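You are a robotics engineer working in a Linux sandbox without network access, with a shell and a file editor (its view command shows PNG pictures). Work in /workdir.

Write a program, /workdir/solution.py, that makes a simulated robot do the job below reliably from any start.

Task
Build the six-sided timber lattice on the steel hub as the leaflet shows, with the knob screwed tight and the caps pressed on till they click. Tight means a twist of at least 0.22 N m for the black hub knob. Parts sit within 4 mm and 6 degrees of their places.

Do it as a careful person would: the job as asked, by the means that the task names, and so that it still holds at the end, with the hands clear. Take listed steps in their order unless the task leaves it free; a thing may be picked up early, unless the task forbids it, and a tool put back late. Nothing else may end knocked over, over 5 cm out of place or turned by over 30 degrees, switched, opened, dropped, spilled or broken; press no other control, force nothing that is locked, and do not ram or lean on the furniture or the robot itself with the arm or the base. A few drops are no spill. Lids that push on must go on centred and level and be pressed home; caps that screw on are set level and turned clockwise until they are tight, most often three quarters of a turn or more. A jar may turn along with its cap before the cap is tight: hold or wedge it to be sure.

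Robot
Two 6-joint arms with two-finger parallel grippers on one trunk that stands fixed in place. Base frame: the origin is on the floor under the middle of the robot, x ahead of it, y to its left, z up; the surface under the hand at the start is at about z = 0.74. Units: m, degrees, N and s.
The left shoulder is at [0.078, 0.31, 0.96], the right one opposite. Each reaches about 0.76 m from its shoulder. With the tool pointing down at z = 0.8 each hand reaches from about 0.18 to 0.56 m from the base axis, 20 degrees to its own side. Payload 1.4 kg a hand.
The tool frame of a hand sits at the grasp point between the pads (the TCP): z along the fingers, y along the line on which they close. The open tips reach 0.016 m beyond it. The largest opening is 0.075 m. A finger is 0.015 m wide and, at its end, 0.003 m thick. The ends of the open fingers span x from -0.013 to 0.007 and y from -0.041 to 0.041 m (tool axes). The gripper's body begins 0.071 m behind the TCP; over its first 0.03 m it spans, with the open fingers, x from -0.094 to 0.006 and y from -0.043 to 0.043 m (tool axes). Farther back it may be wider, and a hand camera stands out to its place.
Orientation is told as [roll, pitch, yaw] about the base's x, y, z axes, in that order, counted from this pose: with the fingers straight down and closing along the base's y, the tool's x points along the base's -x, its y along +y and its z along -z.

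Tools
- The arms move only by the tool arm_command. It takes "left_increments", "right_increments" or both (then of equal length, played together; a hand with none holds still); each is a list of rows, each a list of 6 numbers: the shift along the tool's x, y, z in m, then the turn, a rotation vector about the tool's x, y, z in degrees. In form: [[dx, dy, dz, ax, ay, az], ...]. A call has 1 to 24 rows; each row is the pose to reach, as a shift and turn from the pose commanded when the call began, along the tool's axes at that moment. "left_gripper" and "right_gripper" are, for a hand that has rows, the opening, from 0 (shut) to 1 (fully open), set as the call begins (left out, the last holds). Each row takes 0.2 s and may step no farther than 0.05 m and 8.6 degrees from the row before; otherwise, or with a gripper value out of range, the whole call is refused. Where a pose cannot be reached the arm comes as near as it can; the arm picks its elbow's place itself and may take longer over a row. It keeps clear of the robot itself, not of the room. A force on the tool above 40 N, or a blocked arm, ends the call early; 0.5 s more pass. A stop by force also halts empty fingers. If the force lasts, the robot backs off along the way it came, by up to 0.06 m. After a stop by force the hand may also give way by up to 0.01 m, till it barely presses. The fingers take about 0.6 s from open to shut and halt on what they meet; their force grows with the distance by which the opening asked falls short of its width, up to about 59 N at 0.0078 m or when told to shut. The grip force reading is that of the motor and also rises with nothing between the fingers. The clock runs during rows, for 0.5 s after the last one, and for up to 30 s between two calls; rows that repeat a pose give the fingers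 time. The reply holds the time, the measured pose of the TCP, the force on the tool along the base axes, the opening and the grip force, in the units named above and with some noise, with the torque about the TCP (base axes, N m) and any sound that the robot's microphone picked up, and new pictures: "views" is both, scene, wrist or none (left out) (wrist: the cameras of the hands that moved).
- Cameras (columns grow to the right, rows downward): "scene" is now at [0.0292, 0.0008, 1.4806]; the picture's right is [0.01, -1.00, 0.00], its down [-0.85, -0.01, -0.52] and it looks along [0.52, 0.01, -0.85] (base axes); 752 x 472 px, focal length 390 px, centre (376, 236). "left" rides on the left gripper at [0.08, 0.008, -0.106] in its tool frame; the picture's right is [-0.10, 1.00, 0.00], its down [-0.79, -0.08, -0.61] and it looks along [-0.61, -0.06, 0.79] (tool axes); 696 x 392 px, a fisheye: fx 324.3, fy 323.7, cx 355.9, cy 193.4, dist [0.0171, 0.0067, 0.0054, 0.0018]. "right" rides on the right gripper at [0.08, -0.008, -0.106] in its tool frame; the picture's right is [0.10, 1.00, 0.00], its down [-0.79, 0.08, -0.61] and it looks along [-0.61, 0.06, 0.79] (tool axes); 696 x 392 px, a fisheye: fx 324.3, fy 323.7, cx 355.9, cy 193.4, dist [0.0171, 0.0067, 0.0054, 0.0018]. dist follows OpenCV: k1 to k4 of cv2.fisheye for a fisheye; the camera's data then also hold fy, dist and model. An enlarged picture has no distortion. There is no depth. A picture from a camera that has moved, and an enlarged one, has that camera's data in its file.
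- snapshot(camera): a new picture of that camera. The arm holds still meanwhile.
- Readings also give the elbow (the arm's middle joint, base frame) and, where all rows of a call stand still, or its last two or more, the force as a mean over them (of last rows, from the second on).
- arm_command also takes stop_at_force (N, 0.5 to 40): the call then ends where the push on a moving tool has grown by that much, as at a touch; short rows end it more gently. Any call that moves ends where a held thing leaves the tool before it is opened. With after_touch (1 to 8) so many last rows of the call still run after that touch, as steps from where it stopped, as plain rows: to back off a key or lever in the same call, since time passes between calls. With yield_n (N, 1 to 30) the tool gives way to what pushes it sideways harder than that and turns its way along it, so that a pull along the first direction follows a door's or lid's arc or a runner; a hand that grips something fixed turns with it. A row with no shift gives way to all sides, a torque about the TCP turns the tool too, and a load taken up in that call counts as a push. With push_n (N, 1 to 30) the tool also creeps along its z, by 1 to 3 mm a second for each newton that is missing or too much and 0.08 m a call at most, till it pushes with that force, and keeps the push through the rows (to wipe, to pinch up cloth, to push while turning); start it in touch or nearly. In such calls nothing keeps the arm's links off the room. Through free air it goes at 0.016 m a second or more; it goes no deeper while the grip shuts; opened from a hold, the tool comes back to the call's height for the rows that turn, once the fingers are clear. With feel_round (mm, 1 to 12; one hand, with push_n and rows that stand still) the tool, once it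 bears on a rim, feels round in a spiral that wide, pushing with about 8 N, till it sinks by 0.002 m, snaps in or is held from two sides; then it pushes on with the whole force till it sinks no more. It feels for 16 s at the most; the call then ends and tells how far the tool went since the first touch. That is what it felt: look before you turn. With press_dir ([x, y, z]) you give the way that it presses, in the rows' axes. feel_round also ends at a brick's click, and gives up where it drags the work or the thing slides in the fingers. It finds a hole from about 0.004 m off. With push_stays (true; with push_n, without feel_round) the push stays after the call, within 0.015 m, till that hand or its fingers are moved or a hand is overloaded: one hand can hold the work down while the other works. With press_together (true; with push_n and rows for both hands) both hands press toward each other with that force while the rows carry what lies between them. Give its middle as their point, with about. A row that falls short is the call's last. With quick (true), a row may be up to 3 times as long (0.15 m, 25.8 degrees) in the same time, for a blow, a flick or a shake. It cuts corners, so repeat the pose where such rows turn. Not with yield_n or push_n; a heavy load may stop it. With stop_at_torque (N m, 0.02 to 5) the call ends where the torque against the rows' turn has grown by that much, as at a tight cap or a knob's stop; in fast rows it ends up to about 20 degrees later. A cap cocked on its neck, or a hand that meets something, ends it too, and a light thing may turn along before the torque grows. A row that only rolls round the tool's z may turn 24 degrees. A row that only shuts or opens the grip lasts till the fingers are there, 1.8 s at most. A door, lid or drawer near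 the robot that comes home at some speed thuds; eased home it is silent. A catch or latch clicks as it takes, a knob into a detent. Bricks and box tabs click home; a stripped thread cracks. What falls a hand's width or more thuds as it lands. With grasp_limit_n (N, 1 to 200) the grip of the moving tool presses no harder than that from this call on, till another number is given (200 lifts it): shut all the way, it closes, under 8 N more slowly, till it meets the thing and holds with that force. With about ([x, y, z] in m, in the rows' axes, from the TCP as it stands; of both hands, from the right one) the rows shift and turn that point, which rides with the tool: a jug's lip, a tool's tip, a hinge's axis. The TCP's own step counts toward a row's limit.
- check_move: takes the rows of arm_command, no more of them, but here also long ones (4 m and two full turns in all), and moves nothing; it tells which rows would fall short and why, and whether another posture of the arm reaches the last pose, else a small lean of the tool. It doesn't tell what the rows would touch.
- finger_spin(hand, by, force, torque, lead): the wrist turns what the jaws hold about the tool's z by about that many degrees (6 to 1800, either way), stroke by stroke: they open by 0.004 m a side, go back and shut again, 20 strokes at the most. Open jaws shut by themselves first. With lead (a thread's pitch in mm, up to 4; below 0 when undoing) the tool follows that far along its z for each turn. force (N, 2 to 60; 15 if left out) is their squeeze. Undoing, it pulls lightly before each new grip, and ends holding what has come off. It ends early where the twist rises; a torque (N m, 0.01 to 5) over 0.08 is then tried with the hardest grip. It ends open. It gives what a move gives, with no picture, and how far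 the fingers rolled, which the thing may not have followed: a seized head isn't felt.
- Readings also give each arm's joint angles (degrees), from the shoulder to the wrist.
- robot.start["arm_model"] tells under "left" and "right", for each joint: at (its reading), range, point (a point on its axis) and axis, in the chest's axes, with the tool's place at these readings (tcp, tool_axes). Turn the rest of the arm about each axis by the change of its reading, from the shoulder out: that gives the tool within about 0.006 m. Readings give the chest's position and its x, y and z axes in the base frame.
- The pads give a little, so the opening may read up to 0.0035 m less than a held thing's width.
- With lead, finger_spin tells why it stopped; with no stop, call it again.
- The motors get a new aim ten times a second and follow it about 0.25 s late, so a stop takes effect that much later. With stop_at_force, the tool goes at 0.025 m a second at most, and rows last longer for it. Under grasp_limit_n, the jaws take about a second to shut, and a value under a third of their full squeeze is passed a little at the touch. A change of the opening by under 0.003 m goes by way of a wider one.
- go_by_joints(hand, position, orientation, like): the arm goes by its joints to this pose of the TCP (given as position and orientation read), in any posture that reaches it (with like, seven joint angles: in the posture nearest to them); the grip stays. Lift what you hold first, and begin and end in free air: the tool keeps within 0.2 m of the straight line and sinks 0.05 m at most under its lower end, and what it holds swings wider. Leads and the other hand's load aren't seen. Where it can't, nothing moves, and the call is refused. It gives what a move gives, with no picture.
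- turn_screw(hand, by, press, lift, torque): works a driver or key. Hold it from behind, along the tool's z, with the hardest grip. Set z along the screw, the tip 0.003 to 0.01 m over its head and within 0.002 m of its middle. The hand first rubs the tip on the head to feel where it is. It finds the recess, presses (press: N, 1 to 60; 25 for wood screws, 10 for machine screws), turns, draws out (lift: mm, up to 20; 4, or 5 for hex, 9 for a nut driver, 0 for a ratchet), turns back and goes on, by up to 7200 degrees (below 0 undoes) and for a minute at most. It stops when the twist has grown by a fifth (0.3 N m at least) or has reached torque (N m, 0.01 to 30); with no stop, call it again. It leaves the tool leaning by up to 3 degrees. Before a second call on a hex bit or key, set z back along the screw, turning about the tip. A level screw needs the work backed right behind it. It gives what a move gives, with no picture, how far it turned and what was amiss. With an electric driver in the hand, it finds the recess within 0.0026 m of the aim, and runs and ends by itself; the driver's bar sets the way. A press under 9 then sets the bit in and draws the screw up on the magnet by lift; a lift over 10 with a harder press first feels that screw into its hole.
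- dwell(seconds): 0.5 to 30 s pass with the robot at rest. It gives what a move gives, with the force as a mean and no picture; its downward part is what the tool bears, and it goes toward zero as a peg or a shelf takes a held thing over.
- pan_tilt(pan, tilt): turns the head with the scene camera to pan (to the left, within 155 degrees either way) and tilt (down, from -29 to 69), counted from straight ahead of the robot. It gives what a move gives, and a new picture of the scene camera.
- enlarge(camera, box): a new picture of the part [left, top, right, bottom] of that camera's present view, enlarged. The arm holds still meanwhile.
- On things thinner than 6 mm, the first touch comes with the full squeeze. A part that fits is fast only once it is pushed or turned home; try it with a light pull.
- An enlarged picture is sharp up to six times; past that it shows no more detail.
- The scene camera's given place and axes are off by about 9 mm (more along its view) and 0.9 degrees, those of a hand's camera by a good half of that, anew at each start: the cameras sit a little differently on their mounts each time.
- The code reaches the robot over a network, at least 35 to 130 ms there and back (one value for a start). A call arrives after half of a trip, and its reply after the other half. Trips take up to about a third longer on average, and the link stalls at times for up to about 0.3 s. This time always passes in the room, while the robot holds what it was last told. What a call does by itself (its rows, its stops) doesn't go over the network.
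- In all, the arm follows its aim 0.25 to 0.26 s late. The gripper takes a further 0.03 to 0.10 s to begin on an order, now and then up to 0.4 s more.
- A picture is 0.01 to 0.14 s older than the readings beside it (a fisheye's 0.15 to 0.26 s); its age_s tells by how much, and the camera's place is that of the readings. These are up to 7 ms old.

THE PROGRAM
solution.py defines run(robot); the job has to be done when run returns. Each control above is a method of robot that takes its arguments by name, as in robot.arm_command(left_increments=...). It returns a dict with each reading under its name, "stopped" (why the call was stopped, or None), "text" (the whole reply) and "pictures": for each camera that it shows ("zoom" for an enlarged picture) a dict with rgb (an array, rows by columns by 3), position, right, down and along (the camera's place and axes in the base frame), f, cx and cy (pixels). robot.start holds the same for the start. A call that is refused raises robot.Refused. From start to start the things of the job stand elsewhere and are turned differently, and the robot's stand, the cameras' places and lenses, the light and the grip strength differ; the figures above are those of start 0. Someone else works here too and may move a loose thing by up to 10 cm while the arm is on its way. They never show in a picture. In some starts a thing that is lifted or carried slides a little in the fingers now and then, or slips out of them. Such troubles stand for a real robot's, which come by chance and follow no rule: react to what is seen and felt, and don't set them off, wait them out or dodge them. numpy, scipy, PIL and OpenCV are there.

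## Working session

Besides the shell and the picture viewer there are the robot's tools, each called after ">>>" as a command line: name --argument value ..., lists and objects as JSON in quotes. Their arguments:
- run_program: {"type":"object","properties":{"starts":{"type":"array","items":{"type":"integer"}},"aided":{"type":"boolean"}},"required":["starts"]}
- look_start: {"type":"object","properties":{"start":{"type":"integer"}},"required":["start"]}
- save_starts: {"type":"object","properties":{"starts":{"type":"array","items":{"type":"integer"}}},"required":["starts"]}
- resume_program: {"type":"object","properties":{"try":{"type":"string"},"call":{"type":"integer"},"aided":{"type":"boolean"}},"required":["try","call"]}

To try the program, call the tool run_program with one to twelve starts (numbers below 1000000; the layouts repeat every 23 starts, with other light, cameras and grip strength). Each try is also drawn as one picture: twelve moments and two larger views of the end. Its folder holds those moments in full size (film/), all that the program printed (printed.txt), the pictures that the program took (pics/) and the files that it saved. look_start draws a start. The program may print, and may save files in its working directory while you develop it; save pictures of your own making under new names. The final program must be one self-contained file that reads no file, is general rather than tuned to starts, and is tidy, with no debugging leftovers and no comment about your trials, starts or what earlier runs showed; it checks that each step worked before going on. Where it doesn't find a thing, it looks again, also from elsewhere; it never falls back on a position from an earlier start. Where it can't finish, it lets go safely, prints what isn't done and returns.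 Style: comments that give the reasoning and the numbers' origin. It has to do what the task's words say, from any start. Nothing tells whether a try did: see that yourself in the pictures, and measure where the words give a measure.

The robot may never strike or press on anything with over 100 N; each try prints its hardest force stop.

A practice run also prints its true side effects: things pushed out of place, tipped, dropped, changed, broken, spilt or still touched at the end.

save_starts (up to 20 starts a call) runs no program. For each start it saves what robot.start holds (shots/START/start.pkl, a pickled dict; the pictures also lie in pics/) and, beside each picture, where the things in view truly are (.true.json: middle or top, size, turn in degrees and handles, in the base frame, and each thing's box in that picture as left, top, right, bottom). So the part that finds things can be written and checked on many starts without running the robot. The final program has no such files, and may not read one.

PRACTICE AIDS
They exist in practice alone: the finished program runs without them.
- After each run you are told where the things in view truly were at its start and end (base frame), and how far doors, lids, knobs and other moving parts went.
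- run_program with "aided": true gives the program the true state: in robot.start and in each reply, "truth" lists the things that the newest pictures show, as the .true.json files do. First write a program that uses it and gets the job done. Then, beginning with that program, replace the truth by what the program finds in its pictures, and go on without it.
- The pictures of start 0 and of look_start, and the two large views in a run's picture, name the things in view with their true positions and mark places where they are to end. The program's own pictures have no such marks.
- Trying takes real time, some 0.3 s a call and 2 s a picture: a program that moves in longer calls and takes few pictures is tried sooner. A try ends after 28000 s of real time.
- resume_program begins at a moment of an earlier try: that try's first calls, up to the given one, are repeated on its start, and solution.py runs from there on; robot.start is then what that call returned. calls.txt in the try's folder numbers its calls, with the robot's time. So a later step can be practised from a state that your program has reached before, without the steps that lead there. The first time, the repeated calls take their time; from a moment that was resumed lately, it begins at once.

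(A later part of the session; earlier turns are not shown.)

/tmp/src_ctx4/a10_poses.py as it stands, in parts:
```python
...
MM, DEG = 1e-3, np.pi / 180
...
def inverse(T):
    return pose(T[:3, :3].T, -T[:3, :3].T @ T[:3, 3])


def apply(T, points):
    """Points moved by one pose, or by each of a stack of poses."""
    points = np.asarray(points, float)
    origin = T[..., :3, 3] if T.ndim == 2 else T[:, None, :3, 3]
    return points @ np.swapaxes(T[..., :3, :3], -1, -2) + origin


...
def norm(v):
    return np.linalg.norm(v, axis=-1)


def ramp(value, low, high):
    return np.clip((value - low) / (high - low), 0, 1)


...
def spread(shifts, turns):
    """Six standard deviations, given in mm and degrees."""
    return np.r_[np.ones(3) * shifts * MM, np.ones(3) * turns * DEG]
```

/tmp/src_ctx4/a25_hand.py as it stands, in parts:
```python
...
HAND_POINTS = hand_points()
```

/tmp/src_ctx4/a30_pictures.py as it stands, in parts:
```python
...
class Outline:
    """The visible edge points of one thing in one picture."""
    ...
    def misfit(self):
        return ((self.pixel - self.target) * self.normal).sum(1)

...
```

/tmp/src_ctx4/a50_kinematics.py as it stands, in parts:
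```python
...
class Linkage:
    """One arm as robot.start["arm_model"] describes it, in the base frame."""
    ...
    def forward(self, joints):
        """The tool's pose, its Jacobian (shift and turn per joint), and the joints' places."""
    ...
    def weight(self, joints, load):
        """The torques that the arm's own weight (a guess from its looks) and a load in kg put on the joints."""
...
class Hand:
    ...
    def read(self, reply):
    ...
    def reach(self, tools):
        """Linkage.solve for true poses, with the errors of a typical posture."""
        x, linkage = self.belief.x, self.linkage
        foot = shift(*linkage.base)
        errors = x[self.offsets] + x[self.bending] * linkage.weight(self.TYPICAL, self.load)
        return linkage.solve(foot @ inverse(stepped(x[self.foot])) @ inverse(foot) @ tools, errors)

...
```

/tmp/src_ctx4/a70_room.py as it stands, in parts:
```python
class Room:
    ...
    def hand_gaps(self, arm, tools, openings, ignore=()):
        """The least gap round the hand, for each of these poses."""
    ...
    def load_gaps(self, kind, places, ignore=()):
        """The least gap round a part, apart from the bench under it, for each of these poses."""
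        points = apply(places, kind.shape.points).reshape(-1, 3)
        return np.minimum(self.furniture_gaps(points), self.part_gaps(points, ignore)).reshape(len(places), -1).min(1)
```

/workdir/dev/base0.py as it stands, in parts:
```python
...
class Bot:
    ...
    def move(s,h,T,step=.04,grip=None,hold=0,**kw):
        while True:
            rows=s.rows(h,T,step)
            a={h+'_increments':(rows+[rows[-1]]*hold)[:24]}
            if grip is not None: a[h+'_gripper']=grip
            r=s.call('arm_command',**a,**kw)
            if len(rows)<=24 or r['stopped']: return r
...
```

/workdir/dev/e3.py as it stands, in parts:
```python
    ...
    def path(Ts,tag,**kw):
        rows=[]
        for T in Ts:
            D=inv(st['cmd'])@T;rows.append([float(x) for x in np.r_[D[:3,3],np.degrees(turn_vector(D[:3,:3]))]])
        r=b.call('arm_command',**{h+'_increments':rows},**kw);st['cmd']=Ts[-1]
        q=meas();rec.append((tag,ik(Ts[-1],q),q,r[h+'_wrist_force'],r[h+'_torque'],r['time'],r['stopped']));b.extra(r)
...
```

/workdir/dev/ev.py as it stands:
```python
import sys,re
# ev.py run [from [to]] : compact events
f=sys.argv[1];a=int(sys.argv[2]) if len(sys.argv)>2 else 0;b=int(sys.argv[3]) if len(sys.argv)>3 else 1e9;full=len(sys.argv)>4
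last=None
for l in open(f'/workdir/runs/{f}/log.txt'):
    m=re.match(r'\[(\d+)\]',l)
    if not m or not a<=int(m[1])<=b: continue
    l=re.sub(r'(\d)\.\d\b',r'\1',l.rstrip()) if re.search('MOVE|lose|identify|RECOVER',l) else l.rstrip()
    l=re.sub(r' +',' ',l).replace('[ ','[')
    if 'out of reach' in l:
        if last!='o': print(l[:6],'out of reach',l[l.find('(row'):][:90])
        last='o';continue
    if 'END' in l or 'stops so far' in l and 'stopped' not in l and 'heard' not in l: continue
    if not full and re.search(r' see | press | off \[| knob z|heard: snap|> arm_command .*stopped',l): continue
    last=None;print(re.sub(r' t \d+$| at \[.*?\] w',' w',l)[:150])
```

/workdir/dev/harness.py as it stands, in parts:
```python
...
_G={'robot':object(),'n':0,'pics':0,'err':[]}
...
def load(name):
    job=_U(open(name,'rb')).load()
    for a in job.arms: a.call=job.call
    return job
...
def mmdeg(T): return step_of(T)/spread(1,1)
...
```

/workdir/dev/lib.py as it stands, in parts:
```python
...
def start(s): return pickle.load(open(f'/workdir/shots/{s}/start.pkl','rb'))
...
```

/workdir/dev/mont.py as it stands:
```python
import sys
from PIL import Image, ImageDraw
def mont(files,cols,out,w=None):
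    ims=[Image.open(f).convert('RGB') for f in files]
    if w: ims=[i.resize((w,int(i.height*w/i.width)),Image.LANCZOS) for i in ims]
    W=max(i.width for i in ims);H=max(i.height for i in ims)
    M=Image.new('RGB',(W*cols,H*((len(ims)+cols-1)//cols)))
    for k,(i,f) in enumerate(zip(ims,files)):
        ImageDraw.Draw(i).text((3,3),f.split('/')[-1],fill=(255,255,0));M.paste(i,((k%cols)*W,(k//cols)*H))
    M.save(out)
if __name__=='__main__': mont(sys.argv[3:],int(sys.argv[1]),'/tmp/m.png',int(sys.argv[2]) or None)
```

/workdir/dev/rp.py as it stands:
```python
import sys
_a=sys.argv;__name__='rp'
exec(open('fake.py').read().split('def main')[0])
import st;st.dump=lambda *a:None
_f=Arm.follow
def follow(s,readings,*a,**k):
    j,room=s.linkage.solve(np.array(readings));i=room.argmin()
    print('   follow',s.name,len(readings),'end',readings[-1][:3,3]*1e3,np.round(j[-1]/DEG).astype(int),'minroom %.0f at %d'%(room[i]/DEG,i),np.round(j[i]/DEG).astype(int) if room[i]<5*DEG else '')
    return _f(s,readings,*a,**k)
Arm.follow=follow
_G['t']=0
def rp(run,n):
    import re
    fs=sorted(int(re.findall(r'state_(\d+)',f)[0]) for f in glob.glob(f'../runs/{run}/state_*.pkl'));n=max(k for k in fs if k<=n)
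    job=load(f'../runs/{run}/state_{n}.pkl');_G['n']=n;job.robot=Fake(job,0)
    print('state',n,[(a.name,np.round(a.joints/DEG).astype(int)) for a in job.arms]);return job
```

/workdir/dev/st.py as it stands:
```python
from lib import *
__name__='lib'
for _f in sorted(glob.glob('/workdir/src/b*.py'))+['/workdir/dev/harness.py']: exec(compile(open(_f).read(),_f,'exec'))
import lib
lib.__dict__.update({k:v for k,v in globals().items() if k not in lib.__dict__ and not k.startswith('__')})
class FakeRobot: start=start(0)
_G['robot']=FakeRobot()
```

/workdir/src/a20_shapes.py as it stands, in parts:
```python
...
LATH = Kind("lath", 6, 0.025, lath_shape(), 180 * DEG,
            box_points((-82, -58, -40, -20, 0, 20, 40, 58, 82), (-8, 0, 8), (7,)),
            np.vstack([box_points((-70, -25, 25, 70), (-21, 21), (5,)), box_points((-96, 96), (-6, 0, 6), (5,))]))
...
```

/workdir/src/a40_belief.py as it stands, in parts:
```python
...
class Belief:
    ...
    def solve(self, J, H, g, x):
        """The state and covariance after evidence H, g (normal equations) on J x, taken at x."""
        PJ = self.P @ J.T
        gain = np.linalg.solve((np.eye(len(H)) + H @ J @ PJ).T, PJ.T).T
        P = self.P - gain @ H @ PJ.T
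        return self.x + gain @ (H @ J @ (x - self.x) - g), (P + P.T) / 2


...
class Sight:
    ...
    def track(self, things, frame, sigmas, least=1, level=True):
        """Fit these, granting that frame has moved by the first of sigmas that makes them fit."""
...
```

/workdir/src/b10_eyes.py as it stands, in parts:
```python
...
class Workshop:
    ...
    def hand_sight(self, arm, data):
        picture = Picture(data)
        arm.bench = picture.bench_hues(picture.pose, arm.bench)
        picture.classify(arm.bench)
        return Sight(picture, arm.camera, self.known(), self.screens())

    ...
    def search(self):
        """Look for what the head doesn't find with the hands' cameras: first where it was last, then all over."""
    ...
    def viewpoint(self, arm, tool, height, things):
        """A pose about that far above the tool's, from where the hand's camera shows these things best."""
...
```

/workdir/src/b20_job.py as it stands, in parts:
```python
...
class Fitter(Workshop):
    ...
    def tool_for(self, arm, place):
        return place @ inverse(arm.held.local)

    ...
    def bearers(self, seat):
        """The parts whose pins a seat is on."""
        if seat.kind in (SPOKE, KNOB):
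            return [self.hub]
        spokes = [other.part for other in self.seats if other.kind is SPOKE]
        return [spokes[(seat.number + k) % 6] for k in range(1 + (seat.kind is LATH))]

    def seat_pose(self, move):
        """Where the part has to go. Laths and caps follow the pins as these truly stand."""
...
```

```bash
cd /workdir; grep -l check_move dev/*.py runs/*/calls.txt | head; grep -h -i -A3 "would\|check" runs/00*/printed.txt | cut -c1-330 | head -24
```

```text
dev/e4.py
dev/e5.py
runs/007_start1/calls.txt
runs/008_start0/calls.txt
runs/008_start1/calls.txt
runs/008_start10/calls.txt
runs/008_start11/calls.txt
runs/008_start2/calls.txt
runs/008_start3/calls.txt
runs/008_start4/calls.txt
   > right hand out of reach, approached as far as the arm can: row 1 (row 1: the arm would meet the robot's body; short by 0.006 m and 4.0 degrees)
154 knob t 168.7 [0.2721, -0.3819, 0.8401] [0.1, -23.8, 70.0] F [-1.0, 1.5, 0.5] M [-0.01, 0.01, 0.0] op 0.0751 0.2 None
158 knob t 174.7 [0.2769, -0.3229, 0.8463] [-0.2, -13.9, -70.4] F [0.0, -0.2, -0.1] M [-0.01, -0.03, 0.02] op 0.0751 0.0 None
162 cal t 178.7 [0.5007, -0.2006, 0.8806] [-0.1, -0.1, 0.3] F [-3.7, -1.3, -0.9] M [-0.03, -0.05, -0.05] op 0.0751 0.1 None
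--
0.1 0 0 left hand would fall short: row 10, 11, 12, 13, 14, 15 (row 10: the arm would meet the robot's body; short by 0.008 m and 0.0 degrees; no clear posture reaches the last pose from here)
0.1 -70 0 left hand would fall short: row 9, 10, 11, 12, 13, 14, 15 (row 9: the arm would meet the robot's body; short by 0.013 m and 0.0 degrees; no clear posture reaches the last pose from here)
0.1 0 -30 left hand would fall short: row 5, 6, 7, 8, 9, 10, 11, 12, 13, 14, 15 (row 5: the arm would meet the robot's body; short by 0.022 m and 0.0 degrees; no clear posture reaches the last pose from here)
0.3 0 0 left hand would fall short: row 9, 10, 11, 12, 13, 14, 15 (row 9: the arm would meet the robot's body; short by 0.005 m and 0.0 degrees; no clear posture reaches the last pose from here)
0.3 -70 0 left hand would fall short: row 9, 10, 11, 12, 13, 14, 15 (row 9: the arm would meet the robot's body; short by 0.009 m and 0.0 degrees; no clear posture reaches the last pose from here)
0.3 0 -30 left hand would fall short: row 4, 5, 6, 7, 8, 9, 10, 11, 12, 13, 14, 15 (row 4: the arm would meet the robot's body; short by 0.014 m and 0.0 degrees; no clear posture reaches the last pose from here)
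0.45 0 0 left hand would fall short: row 11, 12, 13, 14, 15 (row 11: the arm would meet the robot's body; short by 0.006 m and 0.0 degrees; no clear posture reaches the last pose from here)
0.45 -70 0 left hand would fall short: row 9, 10, 11, 12, 13, 14, 15 (row 9: the arm would meet the robot's body; short by 0.004 m and 0.0 degrees; no clear posture reaches the last pose from here)
0.45 0 -30 left hand would fall short: row 4, 5, 6, 7, 8, 9, 10, 11, 12, 13, 14, 15 (row 4: the arm would meet the robot's body; short by 0.011 m and 0.0 degrees; no clear posture reaches the last pose from here)
50  t 38.9 [0.3399, 0.0401, 0.7571] [-1.6, -1.0, -20.1] F [1.0, 2.5, 0.3] M [0.03, -0.04, -0.04] op 0.0001 39.5 None
wall 1797878051.196942 81.89182925224304
```

```bash
cd /workdir; cat dev/e5.py | head -60; cat runs/008_start0/printed.txt | cut -c1-250 | head -20; python3 - <<'E'
import pickle,numpy as np
s=pickle.load(open('shots/0/start.pkl','rb'))
m=s['arm_model']['left']
for k,v in m.items(): print(k,np.round(v,3).tolist())
E
```

```text
def run(robot):
    import re
    b=Bot(robot);t0=time.time();rng=np.random.default_rng(int(abs(robot.start['pictures']['scene']['f'])*100));probe=[]
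    def gbj(h,T):
        o=Ro.from_matrix(T[:3,:3]@R_DOWN).as_euler('xyz',degrees=True)
        try: r=b.call('go_by_joints',hand=h,position=list(map(float,T[:3,3])),orientation=list(map(float,o)));b.extra(r);return True
        except robot.Refused as e: print('refused',e);return False
    try:
        for h,s in(('left',1),('right',-1)):
            for g,T in((1,tool([.36,s*.3,.93],0)),(.4,tool([.40,s*.12,.88],-s*60,-10))):
                gbj(h,T)
                b.call('arm_command',**{h+'_increments':[[0]*6]*4,h+'_gripper':g})
                shoot(b,h,[(206,110,506,380)],'f%.2f'%g)
            base=tool([.36,s*.3,.85],0);gbj(h,base)
            for i in range(30):
                y=s*rng.uniform(-.15,.6);z=rng.choice([.757,.77,.8,.85,.9]);az=np.degrees(np.arctan2(y-s*.3,.2))
                yaw=az+rng.uniform(-95,95);pitch=rng.choice([0,0,rng.uniform(-35,25)]);rows=[];Ts=[]
                for x in np.arange(.38,.07,-.02):
                    Ts.append(tool([x,y,z],yaw,pitch));D=inv(base)@Ts[-1];rows.append([float(a) for a in np.r_[D[:3,3],Ro.from_matrix(D[:3,:3]).as_rotvec(degrees=True)]])
                try: probe.append((h,Ts,b.call('check_move',**{h+'_increments':rows})['text']))
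                except robot.Refused as e: pass
            gbj(h,tool([.12,s*.58,1.0],s*60))
        p=b.call('pan_tilt',pan=0,tilt=58)['pictures']['scene']
        d=np.array([.15,0,.74])-p['position'];r1=int(p['cy']+p['f']*(d@p['down'])/(d@p['along']))
        shoot(b,'scene',[(x,y,x+252,y+158) for y in(r1-314,r1-158) for x in(0,250,500)],'park')
    finally: b.save();pickle.dump(probe,open('probe.pkl','wb'));print('wall',time.time()-t0)
wall 85.22975063323975
at [-28.63, 5.13, 0.0, 92.03, 82.33, 90.3, -28.45]
range [[-148.0, 173.0], [-88.0, 118.0], [0.0, 0.0], [2.0, 175.0], [-88.0, 88.0], [2.0, 178.0], [-118.0, 118.0]]
point [[0.06, 0.3, -0.041], [0.078, 0.31, 0.0], [0.078, 0.31, 0.0], [0.098, 0.321, 0.263], [0.318, 0.441, 0.292], [0.354, 0.46, 0.218], [0.319, 0.442, 0.183]]
axis [[0.0, 0.0, -1.0], [-0.479, 0.878, 0.0], [0.0, 0.0, 0.0], [-0.479, 0.878, 0.0], [-0.479, 0.878, 0.0], [0.878, 0.479, 0.009], [-0.005, -0.009, 1.0]]Traceback (most recent call last):
  File "<stdin>", line 4, in <module>
    return _wrapfunc(a, 'round', decimals=decimals, out=out)
    return _wrapit(obj, method, *args, **kwds)
    result = getattr(arr, method)(*args, **kwds)
numpy._core._exceptions._UFuncOutputCastingError: Cannot cast ufunc 'multiply' output from dtype('float64') to dtype('bool') with casting rule 'same_kind'
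```

```bash
cd /workdir/dev; cat > t_body.py <<'E'
from st import *
import re,collections
D=[]
for s in range(12):
    f=f'../runs/008_start{s}/probe.pkl'
    if not os.path.exists(f): continue
    st=start(s);L={h:Linkage(st,h) for h in('left','right')}
    for h,Ts,text in pickle.load(open(f,'rb')):
        m=re.search(r'\(row (\d+): ([^;]*);',text)
        k=int(m[1])-1 if m else len(Ts);why=m[2] if m else 'ok'
        j,room=L[h].solve(np.array(Ts))
        D.append((s,h,k,why,Ts,j,room,L[h]))
print(len(D),collections.Counter(d[3] for d in D))
print(D[0][7].base,D[-1][7].base,D[0][7].wrist)
rows=[]
for s,h,k,why,Ts,j,room,l in D:
    if 'body' in why and k>0:
        T=Ts[k];P=apply(T,HAND_POINTS[:,:3]+np.outer(HAND_POINTS[:,3]*.03,Y))
        plate=np.max([P[:,0]-.165,abs(P[:,1])-.43,P[:,2]-.92],0).min()
        rows.append((plate*1e3,h[0],np.round(T[:3,3]*1e3).astype(int),np.round(j[k]/DEG).astype(int),int(room[k]/DEG)))
rows.sort(key=lambda r:r[0])
print(len(rows),np.percentile([r[0] for r in rows],[0,10,25,50,75,90,100]))
for r in rows[-25:]: print('%.0f'%r[0],*r[1:])
E
python3 t_body.py
```

```text
720 Counter({"the arm would meet the robot's body": 443, 'ok': 162, 'the arm would meet the other arm': 63, 'joint 4 at its end (1 is at the shoulder)': 25, "the arm can't take that pose from this posture": 19, 'joint 6 at its end (1 is at the shoulder)': 8})
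[0.1 0.3 1.0] [ 0.1 -0.3  1.0] [-0.0  0.0 -0.2]
443 [-67.0 -54.0 -36.8 -26.4 -21.7 -12.9  33.0]
-9 r [ 200 -428  770] [-49  14 145  21  90  30] 29
-8 l [300 326 770] [ -8   7 156  -7  85 -11] 19
-7 r [ 300 -105  757] [ 47  26 131  15 119  74] 43
-6 l [180 552 757] [-64  20 138   6  97  25] 36
-6 l [280 319 757] [ -5  14 148   6  89  -4] 26
-4 r [ 220 -420  757] [-64  27 142  23  70  57] 33
-3 r [ 180 -388  850] [-34  -3 140  48  91  -6] 34
-2 r [ 180 -310  900] [-11 -23 141  62  90  15] 26
-1 l [180 233 900] [ 28 -18 138  60  90   4] 28
0 l [180 280 900] [ 13 -22 141  61  90  -9] 26
1 l [180 283 900] [  1 -23 141  62  90  20] 26
1 r [ 200 -323  850] [-13 -11 146  46  90  13] 29
3 r [ 200 -246  900] [ 17 -40 149  50  80 -26] 26
6 l [200 306 850] [ -7 -12 146  46  90  15] 28
11 l [ 80 463 850] [-81  -6 141  45  90  -6] 33
11 l [220 256 900] [  9 -46 153  43  79 -19] 21
13 l [200 322 850] [-11  -8 144  47  90   6] 31
15 r [ 220 -300  850] [ -2 -14 147  41  92  14] 28
16 r [ 200 -271  850] [  6 -11 146  46  90  17] 29
16 l [200 334 900] [-16 -16 137  59  90  10] 28
24 l [200 285 900] [  3 -17 138  60  90  11] 28
24 r [ 200 -316  850] [ -6   0 139  51  90  -1] 35
26 l [200 319 900] [ -7 -17 137  60  90  -2] 28
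26 l [200 238 850] [ 19  -9 144  45  90  19] 31
33 r [ 240 -338  900] [-12 -25 142  46  92   8] 33
```

```bash
cd /workdir/dev; cat >> t_body.py <<'E'
from scipy.optimize import differential_evolution
S=[]
for s,h,k,why,Ts,j,room,l in D:
    sg=1 if h=='left' else -1
    for i,lab in ((k-1,0),(k,1)):
        if i<0 or i>=len(Ts) or (lab and ('body' not in why or k==0)): continue
        P=apply(Ts[i],HAND_POINTS[:,:3]+np.outer(HAND_POINTS[:,3]*.03,Y))*(1,sg,1)
        pts=l.forward(j[i])[2]*(1,sg,1)
        S.append((lab,P,pts,l.base*(1,sg,1),j[i]))
lab=np.array([s[0] for s in S]);P=np.array([s[1] for s in S]);pts=np.array([s[2] for s in S]);base=np.array([s[3] for s in S])
print(base.mean(0),base.std(0),lab.mean(),len(lab))
def seg(P,a,b):
    d=(b-a)[:,None];t=np.clip(((P-a[:,None])*d).sum(2)/(d*d).sum(2),0,1);return norm(P-a[:,None]-t[...,None]*d)
up=seg(P,pts[:,1],pts[:,2]).min(1);rad=norm(P[...,:2]-base[:,None,:2])
def gaps(p):
    a,b,c,r,top,ru=p
    return np.c_[np.maximum(np.maximum(P[...,0]-a,abs(P[...,1])-b),P[...,2]-c).min(1),np.maximum(rad-r,P[...,2]-top).min(1),up-ru]
def loss(p):
    g=gaps(p).min(1);return np.minimum(np.maximum(np.where(lab,g,-g)+.002,0),.02).sum()
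r=differential_evolution(loss,[(.08,.2),(.3,.5),(.8,1),(.02,.12),(.9,1.05),(.0,.1)],seed=0,maxiter=60,popsize=10,tol=1e-3);print(np.round(r.x*1e3),r.fun)
g=gaps(r.x);print('fail',np.percentile(g.min(1)[lab==1],[0,25,50,75,90,97,100])*1e3,np.bincount(g.argmin(1)[lab==1]));print('ok',np.percentile(g.min(1)[lab==0],[0,3,10,25,50])*1e3)
E
python3 t_body.py | tail -4
```

```text
[0.1 0.3 1.0] [0.0 0.0 0.0] 0.4155722326454034 1066
[155.0 433.0 857.0  45.0 994.0  34.0] 1.210152465943553
fail [-31.8 -12.9  -6.2  -0.3   3.0   6.4  27.3] [360  27  56]
ok [-12.2  -5.5  -3.4   2.7   9.4]
```

```bash
cd /workdir/dev; python3 - <<'E' 2>&1 | tail -3
exec(open('t_body.py').read().split('r=differential')[0])
def loss(p):
    g=gaps(np.r_[p,0]).min(1);return (np.where(lab,6,1)*np.minimum(np.maximum(np.where(lab,g,-g)+.002,0),.02)).sum()
r=differential_evolution(loss,[(.08,.2),(.3,.5),(.8,1),(.02,.12),(.9,1.15)],seed=0,maxiter=60,popsize=10,tol=1e-3);print(np.round(r.x*1e3),r.fun)
g=gaps(np.r_[r.x,0]);print('fail',np.percentile(g.min(1)[lab==1],[0,25,50,75,90,97,100])*1e3,np.bincount(g.argmin(1)[lab==1]));print('ok',np.percentile(g.min(1)[lab==0],[0,3,10,25,50])*1e3)
E
cd ..; python3 dev/ev.py 022_start9 524 596 1 | cut -c1-150 | grep -v "identify"
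```

```text
[ 160.0  438.0  860.0   52.0 1027.0] 2.6290276351239785
fail [-37.5 -18.5 -11.5  -4.9  -2.0   0.8  24.0] [362  81]
ok [-24.2 -11.0  -7.0  -2.0   5.0]
[526] ROUND step 5 missing [] hub [379.2 -60.5 38.6] skews [1.6 1.6 1.3 1.3 1.8 2.0]
[526] MOVE lath 13 right seat 1 from [384 -438 740] lean 0 tilt 0 w 24 cost 0 w
[527] see l72 l86 | arm [0.3 0.1 0.2] hub [0.0 0.0] 0.4s
[528] see l85 l89 | arm [-0.0 -0.3 -0.2] hub [-0.0 -0.0] 0.4s
[532] SETBACK the right hand has no clear way
[532] RECOVER lath held True op 22 at [384 -439 768]
[535] see L78 l87 l90 | arm [-0.1 0.2 -0.1] hub [-0.0 -0.0] held [0.3 0.1 0.2 0.1 -0.1 0.1] 0.4s
[542] ROUND step 5 missing [] hub [379.2 -60.5 38.6] skews [1.7 1.7 1.3 1.3 1.9 2.0]
[542] MOVE lath 13 right seat 1 from [365 -460 740] lean 0 tilt 12 w 24 cost 1 w
[543] see l70 l99 l80 | arm [-0.0 -0.3 0.4] hub [-0.1 0.0] 0.5s
[544] see l84 l94 l98 | arm [0.1 0.7 0.1] hub [0.0 0.0] 0.4s
[547] SETBACK the right hand has no clear way
[547] RECOVER lath held True op 22 at [364 -461 768]
[550] see L88 l89 l91 | arm [0.1 0.0 0.4] hub [-0.0 0.0] held [-0.3 0.0 -0.2 0.3 -0.2 -0.3] 0.5s
[557] ROUND step 5 missing [] hub [379.1 -60.4 38.6] skews [1.7 1.7 1.3 1.3 1.9 2.0]
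[557] MOVE lath 13 right seat 3 from [364 -461 740] lean 0 tilt 12 w 24 cost 1 w
[558] see l69 l96 l95 | arm [0.2 -0.3 0.3] hub [0.0 -0.0] 0.6s
[559] see l91 l85 l86 | arm [0.2 1.1 -0.0] hub [0.0 -0.0] 0.5s
[563] see L84 l84 s79 k88 h83 l96 s98 s91 c82 c75 | arm [0.4 -0.3 -0.3] hub [-0.2 0.1] held [0.6 -0.2 0.4 0.3 -0.1 0.9] 1.8s
[565] see L77 s88 k89 s92 l93 s97 s95 c84 | arm [-0.9 0.3 -0.4] hub [0.3 0.0] held [0.0 0.0 0.0 0.0 -0.0 -0.1] 1.8s
[566] lined off [0.7 0.4 24.1 0.1 -0.0 0.1] F [-0.7 -0.6 -0.9] op 23.2
[568] press 4 0 dz 0.4 F [-0.4 -0.6 4.1]
[569] see L77 l90 s85 k89 s98 s100 s99 s88 c84 | arm [0.5 -0.6 0.4] hub [-0.1 0.2] held [-0.1 0.0 -0.1 -0.0 -0.0 -0.1] 1.2s
[569] slid off [0.3 -0.1 1.0 -0.2 -0.1 -0.1] F [-0.2 0.0 -0.9] op 23.2
[573] see l80 s50 s72 k87 h86 l95 s91 s93 c80 l87 | arm [-0.1 -0.3 -0.4] hub [-0.0 -0.4] 1.2s
[573] after off [-0.1 -0.5 0.1 -0.1 -0.2 -0.4] F [0.9 -0.6 1.4] op 36.9
[573] MOVE lath 10 right to [559 -224] from [628 -214 740] lean 0 tilt 24 w 0 cost 0 w
[575] see l84 l84 | arm [-0.3 0.3 0.4] hub [0.0 0.0] 0.4s
[576] see l84 l90 | arm [-0.8 -0.6 -0.2] hub [-0.0 0.0] 0.3s
[578] lose lath 10 [628 -214 740]
[584] ROUND step 5 missing [] hub [379.1 -60.4 38.6] skews [1.7 1.6 1.2 1.3 2.1 1.9]
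[584] MOVE lath 10 right seat 1 from [598 -214 740] lean 0 tilt 24 w 24 cost 1 w
[586] see l96 s83 s91 s95 k81 l95 s91 l87 c56 c78 | arm [-0.5 -0.1 0.0] hub [-0.1 0.1] 1.4s
[587] see l99 s80 s88 k58 l74 s92 l89 c74 | arm [0.2 -0.2 0.4] hub [-0.1 0.0] 1.2s
[593] see s97 l97 k78 s91 s58 l100 c80 c81 c80 c93 | arm [-0.3 0.8 0.5] hub [0.2 -0.0] held [-0.1 -0.0 0.0 -0.0 -0.0 0.0] 1.9s
[593] SETBACK the lath isn't seen in the fingers
[593] RECOVER lath held True op 22 at [299 36 849]
[596] see L62 l97 s90 s95 l69 l86 c85 | arm [-0.4 -0.4 0.5] hub [0.1 0.1] held [0.6 -0.1 -0.0 0.1 0.2 0.0] 1.0s
```

```bash
cd /workdir/dev; cat fake.py | head -60; cat > /tmp/t1.py <<'E'
exec(open('rp.py').read())
job=rp('022_start9',532)
arm=job.arms[1];move=job.move
print(arm.held,move.seat.number)
view=job.viewpoint(arm,job.tool_for(arm,job.seat_pose(move)),0.07,job.bearers(move.seat))
print(view[:3,3]*1e3,arm.reach(view[None])[0]/DEG,arm.reach(view[None])[1]/DEG, arm.joints/DEG)
room=job.room()
print('end gaps',room.hand_gaps(arm,view[None],arm.opening,[arm.held]),room.load_gaps(LATH,(view@arm.held.local)[None],[arm.held]))
P=apply(view@arm.held.local,LATH.shape.points);print(P.min(0),P.max(0))
E
python3 /tmp/t1.py 2>&1 | tail
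```

```text
from st import *
import random
from st import _G
class Fake:
    class Refused(Exception): pass
    def __init__(s,job,p): s.job=job;s.start=start(0);s.cmd={a.name:a.reading for a in job.arms};s.op={a.name:a.opening for a in job.arms};s.t=0;s.p=p;s.turned=0
    def arm_command(s,**k):
        r={'stopped':None,'text':'','time':s.t,'pictures':{}}
        for a in s.job.arms:
            h=a.name;rows=k.get(h+'_increments');T=a.reading
            if rows:
                assert len(rows)<=24;s.t+=.5+.2*len(rows)
                s.cmd[h]=a.command@stepped(np.array(rows[-1])*spread(1000,1));T=s.cmd[h]
                if _G.get('tw') is not None or _G.get('pr'): T=_G.get('want',T)
                if h+'_gripper' in k: s.op[h]=k[h+'_gripper']*.075 or (s.job.move.width if s.job.move and s.op[h]>0 else 0)
                if a.held and not a.held.seat and random.random()<s.p:
                    r['stopped']='fake';s.op[h]*=random.random()<.5
                if a.held and a.held.kind is CAP and _G.get('pr'): r['text']='heard: snap'
            j=np.zeros(7);j[a.linkage.used]=a.linkage.angles(T)/DEG
            r.update({h+'_joint angles':j,h+'_orientation':Rotation.from_matrix(T[:3,:3]@FINGERS_DOWN).as_euler('xyz',degrees=True),h+'_position':T[:3,3],h+'_opening':s.op[h],h+'_wrist_force':np.zeros(3),h+'_torque':np.array([0,0,.4])})
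        return r
_aim=Arm.aim
def aim(s,reading,lead=0.,push=0.): _G['want']=reading;return _aim(s,reading,lead,push)
Arm.aim=aim
_pr=Arm.press
def press(s,*a,**k):
    _G['pr']=1
    try: return _pr(s,*a,**k)
    finally: _G['pr']=0
Arm.press=press
class S0:
    def lacks(s,p): return False
def see(self,arm,reply=None):
    self.sight=S0()
    k=self.parts[7]
    if k.seat and k.parent is self.hub: k.anchor=shift(z=-.6*MM)@k.anchor
    return {p:1 for p in self.known()}
Workshop.see=see
def survey(self):
    for a in self.arms: self.park(a)
    for p in self.missing(): p.put(flat(*p.pose[:2,3],heading(p.pose),TABLE),None);p.known=True
Workshop.survey=survey
dump=lambda *a:None
import lib;lib.dump=dump
def main(s,p):
    B,arms,parts,bench=offline_state(s);R=FakeRobot();R.start=start(s);job=Job(R)
    job.belief.x,job.belief.P=B.x,B.P;bench.camera=job.head;job.bench=bench
    for a,b in zip(job.parts,parts): a.anchor=b.anchor;a.known=True
    for a in job.arms: a.calibrated=True
    job.robot=Fake(job,p);whole(job)
if __name__ in('__main__','lib'):
    import st;st.dump=dump
    random.seed(1);main(int(sys.argv[1]),float(sys.argv[2]))
Traceback (most recent call last):
  File "/tmp/t1.py", line 1, in <module>
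    exec(open('rp.py').read())
    ~~~~^^^^^^^^^^^^^^^^^^^^^^
  File "<string>", line 3, in <module>
  File "<string>", line 1, in <module>
ModuleNotFoundError: No module named 'st'
```

View /workdir/runs/022_start9/s0593.jpg

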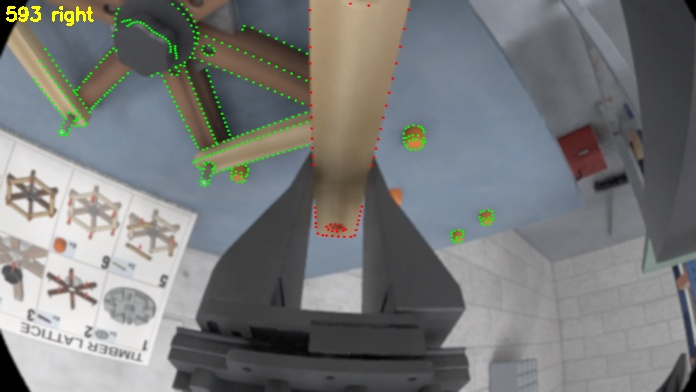

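```bash
cd /workdir/dev; ls ../runs/022_start9/pics | sed -n '1,3p;400,404p'; ls ../runs/022_start9/pics | wc -l; cat lib.py | head -40; cat >> rp.py <<'E'
def pic(run,n,cam):
    import json
    from PIL import Image
    fs=sorted(glob.glob(f'../runs/{run}/pics/*_{cam}.png'),key=lambda f:abs(int(os.path.basename(f).split('_')[0])-n));print(fs[0])
    d=json.load(open(fs[0][:-4]+'.json'));d['rgb']=np.array(Image.open(fs[0]).convert('RGB'));return d
E
cp /tmp/t1.py t1.py; python3 t1.py 2>&1 | tail
```

```text
000_left.json
000_left.png
000_right.json
717_right.png
722_right.json
722_right.png
725_left.json
725_left.png
466
import glob,pickle,sys,json,os,time
for _f in sorted(glob.glob('/workdir/src/a*.py')): exec(compile(open(_f).read(),_f,'exec'))
np.set_printoptions(precision=4,suppress=True,linewidth=170)
def shots(run):
    S=pickle.load(open(f'{run}/shots.pkl','rb'))
    for k,s in enumerate(S):
        s['data']=[dict(c,rgb=cv2.imread(f'{run}/v{k:03d}_{i}.png')[...,::-1].copy()) for i,c in enumerate(s['cams'])]
    return S
def draw(rgb,outs,scale=1,col=(0,255,0),im=None):
    if im is None: im=cv2.resize(np.ascontiguousarray(rgb[...,::-1]),None,fx=scale,fy=scale,interpolation=cv2.INTER_CUBIC)
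    for o in outs:
        for p in o.pixel: cv2.circle(im,tuple(int(a) for a in np.round(((p+.5)*scale-.5)*16)),12,col,-1,cv2.LINE_AA,4)
    return im
def tile(ims,cols,out='/tmp/m.png',w=None):
    if w: ims=[cv2.resize(i,(w,i.shape[0]*w//i.shape[1]),interpolation=cv2.INTER_AREA) for i in ims]
    H=max(i.shape[0] for i in ims);W=max(i.shape[1] for i in ims)
    M=np.zeros((H*((len(ims)+cols-1)//cols),W*cols,3),np.uint8)
    for k,i in enumerate(ims): M[k//cols*H:k//cols*H+i.shape[0],k%cols*W:k%cols*W+i.shape[1]]=i
    cv2.imwrite(out,M)
def start(s): return pickle.load(open(f'/workdir/shots/{s}/start.pkl','rb'))
def offline_survey(s):
    S=shots(f'/workdir/runs/008_start{s}');D=S[4]['data'];p=Picture(D[0]);b=p.bench_hues(p.pose,None);p.classify(b)
    B=Belief();cam=Frame(B,p.pose,None,spread(np.array([7,7,11]),.7));parts=[Part(B,k) for k in KINDS for _ in range(k.count)]
    bench=Bench(p,cam);Z=[Picture(d) for d in D[1:]];[z.classify(z.bench_hues(z.pose,b)) for z in Z]
    for kind in KINDS:
        cam.anchor=p.pose
        known=[q for q in parts if q.known];pl=Sight(p,cam,known).spot(kind,bench.in_view,kind.count+2);pix=[bench.pixels(T[:3,3]) for T in pl]
        for px,T in zip(pix,pl):
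            free=[q for q in parts if q.kind is kind and not q.known]
            if not free: continue
            T[:3,3]=p.ground(bench.eye(),px)
            def off(z): cam.anchor=z.pose;return norm((z.project(apply(inverse(cam.pose),T[:3,3]))/(z.width,z.height)-.5))
            z=min(Z,key=off);cam.anchor=z.pose
            sg=Sight(z,cam,[q for q in parts if q.known]);sg.GOOD=.2;sg.identify(free[0],T)
    cam.anchor=p.pose
    return S,B,cam,parts,bench
def offline_state(s):
    o=pickle.load(open('/workdir/dev/off.pkl','rb'))[s];p=Picture.__new__(Picture);p.__dict__.update(o['pic'])
    B=Belief();cam=Frame(B,p.pose);parts=[Part(B,k) for k in KINDS for _ in range(k.count)];arms=[Hand(B,start(s),h) for h in('left','right')]
    B.x,B.P=o['x'],o['P']
state 532 [('left', array([-74,  12,  87,  83,  90, -17])), ('right', array([-28,  35, 105,  38,  91,  40]))]
<lib.Part object at 0x7f9b35b46a50> 1
[228.6  43.2 865.4] [[63.1 36.3 82.1 59.6 90.4 20.6]] [28.4] [-28.3  35.0 105.0  38.5  91.4  40.5]
end gaps [0.0] [-0.0]
[ 0.2 -0.0  0.8] [0.3 0.1 0.9]
```

```bash
cd /workdir/dev; cat >> rp.py <<'E'
def pic_at(run,arm):
    import json
    from PIL import Image
    want=(arm.reading@arm.camera.anchor)[:3,3]
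    f=min(glob.glob(f'../runs/{run}/pics/*_{arm.name}.json'),key=lambda f:norm(np.array(json.load(open(f))['position'])-want))
    d=json.load(open(f));print(f,norm(np.array(d['position'])-want));d['rgb']=np.array(Image.open(f[:-5]+'.png').convert('RGB'));return d
_j=Outline.judge
def judge(s,place):
    _j(s,place)
    if _G.get('j'):
        hit = ramp(s.trust, 0, 0.5) * ramp(np.abs(s.misfit()) / max(1, 0.35 * s.scale), 1.6, 0.8)
        tells = s.weight[:, None] * (s.across[:, :3] @ place[:3, :2]) ** 2;tells += 0.02 * tells.sum(1, keepdims=True)
        print('   judge',s.kind.name,len(s),'q',np.round(hit@tells/tells.sum(0)*100),'detail %.2f'%s.detail,'share %.2f scale %.1f'%(s.share,s.scale));_G['o']=s,hit,tells
Outline.judge=judge
def show_hits(sight,box=None,k=3):
    s,hit,tells=_G['o'];im=cv2.resize(np.ascontiguousarray(sight.picture.colour[...,::-1]).astype(np.uint8),None,fx=k,fy=k,interpolation=cv2.INTER_CUBIC);im=(255*(im/255.)**.7).astype(np.uint8)
    for p,h,t in zip(s.pixel,hit,tells[:,0]/tells[:,0].sum()): cv2.circle(im,tuple(int(a) for a in np.round(((p+.5)*k-.5)*16)),int(16+600*t),(0,int(255*h),int(255*(1-h))),1,cv2.LINE_AA,4)
    if box: im=im[box[1]*k:box[3]*k,box[0]*k:box[2]*k]
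    cv2.imwrite('/tmp/m.png',im)
E
cat > t1.py <<'E'
exec(open('rp.py').read())
for run,n,box in (('022_start10',626,None),('022_start9',593,(250,0,450,260))):
    job=rp(run,n);arm=job.move.arm;_G['j']=1
    sight=job.hand_sight(arm,pic_at(run,arm))
    print(sight.track([arm.held],arm.held,(spread(0.2, 0.2),),level=False))
    show_hits(sight,box,3 if box else 1);os.system('cp /tmp/m.png /tmp/m%d.png'%n)
E
python3 t1.py 2>&1 | tail; python3 mont.py 2 620 /tmp/m593.png ../runs/022_start10/s0626.jpg
```

```text
state 626 [('left', array([-75,  12,  86,  80,  92, -12])), ('right', array([ 19,  50,  58,  75,  88, -18]))]
../runs/022_start10/pics/682_right.json 0.0006188562612398401
   judge lath 110 q [53.0 42.0] detail 0.43 share 0.53 scale 2.3
{}
state 593 [('left', array([-74,  12,  87,  83,  90, -17])), ('right', array([ 57,  24, 101,  30,  97,  14]))]
../runs/022_start9/pics/647_right.json 0.00025490640366083826
   judge lath 117 q [47.0 96.0] detail 0.54 share 0.57 scale 2.5
{}
```

View /tmp/m.png

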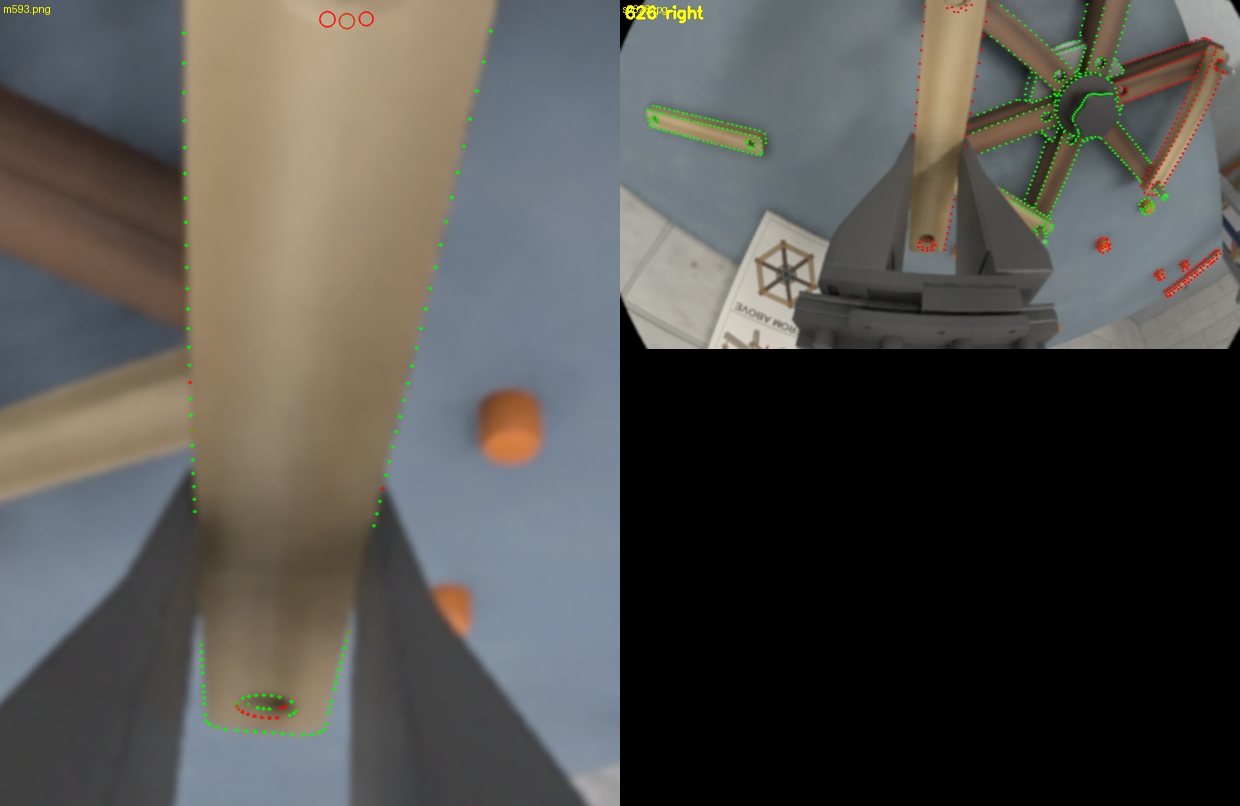

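```bash
cd /workdir/dev; cat > t1.py <<'E'
exec(open('rp.py').read())
job=rp('022_start10',626);arm=job.move.arm;_G['j']=1
sight=job.hand_sight(arm,pic_at('022_start10',arm));l0=arm.held.local
print(sight.track([arm.held],arm.held,(spread(0.2, 0.2), spread(np.array([4, 0.5, 4]), 5), spread(10, 15)),level=False))
print(mmdeg(inverse(l0)@arm.held.local), mmdeg(l0@job.move.grasp))
show_hits(sight,(250,0,450,300),2)
E
python3 t1.py 2>&1 | tail; cd ..; python3 dev/ev.py 022_start10 606 632 1 | cut -c1-150
```

```text
state 626 [('left', array([-75,  12,  86,  80,  92, -12])), ('right', array([ 19,  50,  58,  75,  88, -18]))]
../runs/022_start10/pics/682_right.json 0.0006188562612398401
   judge lath 110 q [53.0 42.0] detail 0.43 share 0.53 scale 2.3
   judge lath 140 q [29.0 80.0] detail 0.37 share 0.67 scale 2.1
   judge lath 140 q [28.0 79.0] detail 0.35 share 0.67 scale 2.1
{}
[ 0.0  0.0  0.0 -0.0  0.0 -0.0] [0.7 0.0 0.6 0.0 0.1 0.0]
[607] ROUND step 5 missing [] hub [373.2 -60.4 -21.7] skews [1.7 1.7 1.7 1.8 1.7 1.5]
[607] MOVE lath 12 left seat 3 from [319 558 740] lean 0 tilt 0 w 24 cost 0 w
[608] see l63 c83 c84 | arm [0.7 0.4 -0.4] hub [-0.0 -0.0] 0.7s
[609] see l60 c82 c83 | arm [0.3 0.1 -0.4] hub [-0.0 0.0] 0.5s
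[612] SETBACK the fingers don't get down beside a lath
[612] RECOVER lath held False op 36 at [318 558 740]
[618] ROUND step 5 missing [] hub [373.3 -60.4 -21.7] skews [1.7 1.8 1.7 1.9 1.7 1.6]
[618] MOVE lath 9 right seat 5 from [467 -280 740] lean 0 tilt 0 w 24 cost 0 w
[619] see s69 l91 s92 k85 s73 s94 s100 s87 l88 l92 | arm [0.5 -0.2 -0.2] hub [-0.4 0.4] 1.6s
[620] see s84 l93 s96 s79 k80 s96 s87 l90 l71 l81 | arm [0.5 -0.4 0.2] hub [-0.1 0.1] 1.6s
[626] see s94 s95 l96 k74 h83 s90 s81 s88 l82 c77 | arm [1.3 0.4 -0.0] hub [-0.1 -0.1] held [-0.1 0.0 0.0 0.0 0.0 0.0] 2.1s
[626] SETBACK the lath isn't seen in the fingers
[626] RECOVER lath held True op 22 at [454 -156 848]
[629] see L67 l88 s83 s97 s98 k83 l89 s98 c81 | arm [-0.8 0.3 0.2] hub [0.1 -0.0] held [-0.3 -0.5 -4.8 -2.8 -0.5 0.1] 1.4s
```

View /tmp/m.png

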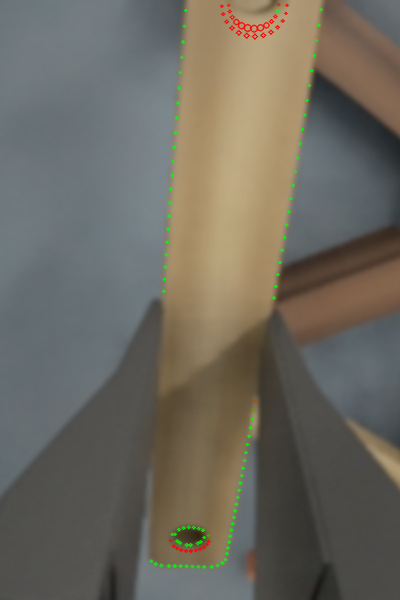

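```bash
cd /workdir/dev; cat t_surv.py | head -40; ls -la ../runs/022_start10/state_626.pkl; nproc; free -g | head -2
```

```text
from lib import *
ims=[]
for s in map(int,sys.argv[1:]):
    t0=time.time();S=shots(f'../runs/008_start{s}');D=S[4]['data'];p=Picture(D[0]);b=p.bench_hues(p.pose,None);p.classify(b)
    B=Belief();cam=Frame(B,p.pose,None,spread(np.array([7,7,11]),.7));parts=[Part(B,k) for k in KINDS for _ in range(k.count)]
    bench=Bench(p,cam);Z=[Picture(d) for d in D[1:]];[z.classify(z.bench_hues(z.pose,b)) for z in Z]
    rep=[];im=cv2.resize(D[0]['rgb'][...,::-1].copy(),None,fx=1.25,fy=1.25);tr=json.load(open(f'../shots/{s}/pics/000_scene.true.json'))['things']
    for kind in KINDS:
        cam.anchor=p.pose
        known=[q for q in parts if q.known];pl=Sight(p,cam,known).spot(kind,bench.in_view,kind.count+2);pix=[bench.pixels(T[:3,3]) for T in pl];r=[]
        for px,T in zip(pix,pl):
            free=[q for q in parts if q.kind is kind and not q.known]
            if not free: r.append('x');continue
            T[:3,3]=p.ground(bench.eye(),px)
            def off(z): cam.anchor=z.pose;return norm((z.project(apply(inverse(cam.pose),T[:3,3])))/(z.width,z.height)-.5)
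            z=min(Z,key=off);cam.anchor=z.pose
            sg=Sight(z,cam,[q for q in parts if q.known]);sg.GOOD=.2;sg.identify(free[0],T);r.append(sg.merits)
        rep.append((kind.name,r))
    cam.anchor=p.pose;K=[q for q in parts if q.known]
    draw(None,Sight(p,cam,K).outlines(K,B.x).values(),1.25,im=im)
    cv2.polylines(im,[np.int32(bench.corner_pixels*1.25)],True,(0,0,255));cv2.polylines(im,[np.int32(bench.foot_pixels*1.25)],False,(0,0,255),2);ims.append(im[:440])
    print(s,len(K),'t %.1f'%(time.time()-t0),'foot',norm(np.diff(p.ground(bench.eye(),bench.foot_pixels),axis=0)).round(3),rep)
    e=[]
    for t in tr:
        q=min([q for q in K if q.kind.name in t['name']],key=lambda q:norm(q.pose[:2,3]-t['centre'][:2]))
        e.append((round(norm(q.pose[:2,3]-t['centre'][:2])*1e3),round(wrap(heading(q.pose)-t['yaw']*DEG,q.kind.period)/DEG) if q.kind.period else 0))
    print('   ',*e)
tile(ims[:4],2)
-rw-r--r-- 1 agent agent 440793 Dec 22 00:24 ../runs/022_start10/state_626.pkl
2
               total        used        free      shared  buff/cache   available
Mem:               3           0           3           0           0           3
```

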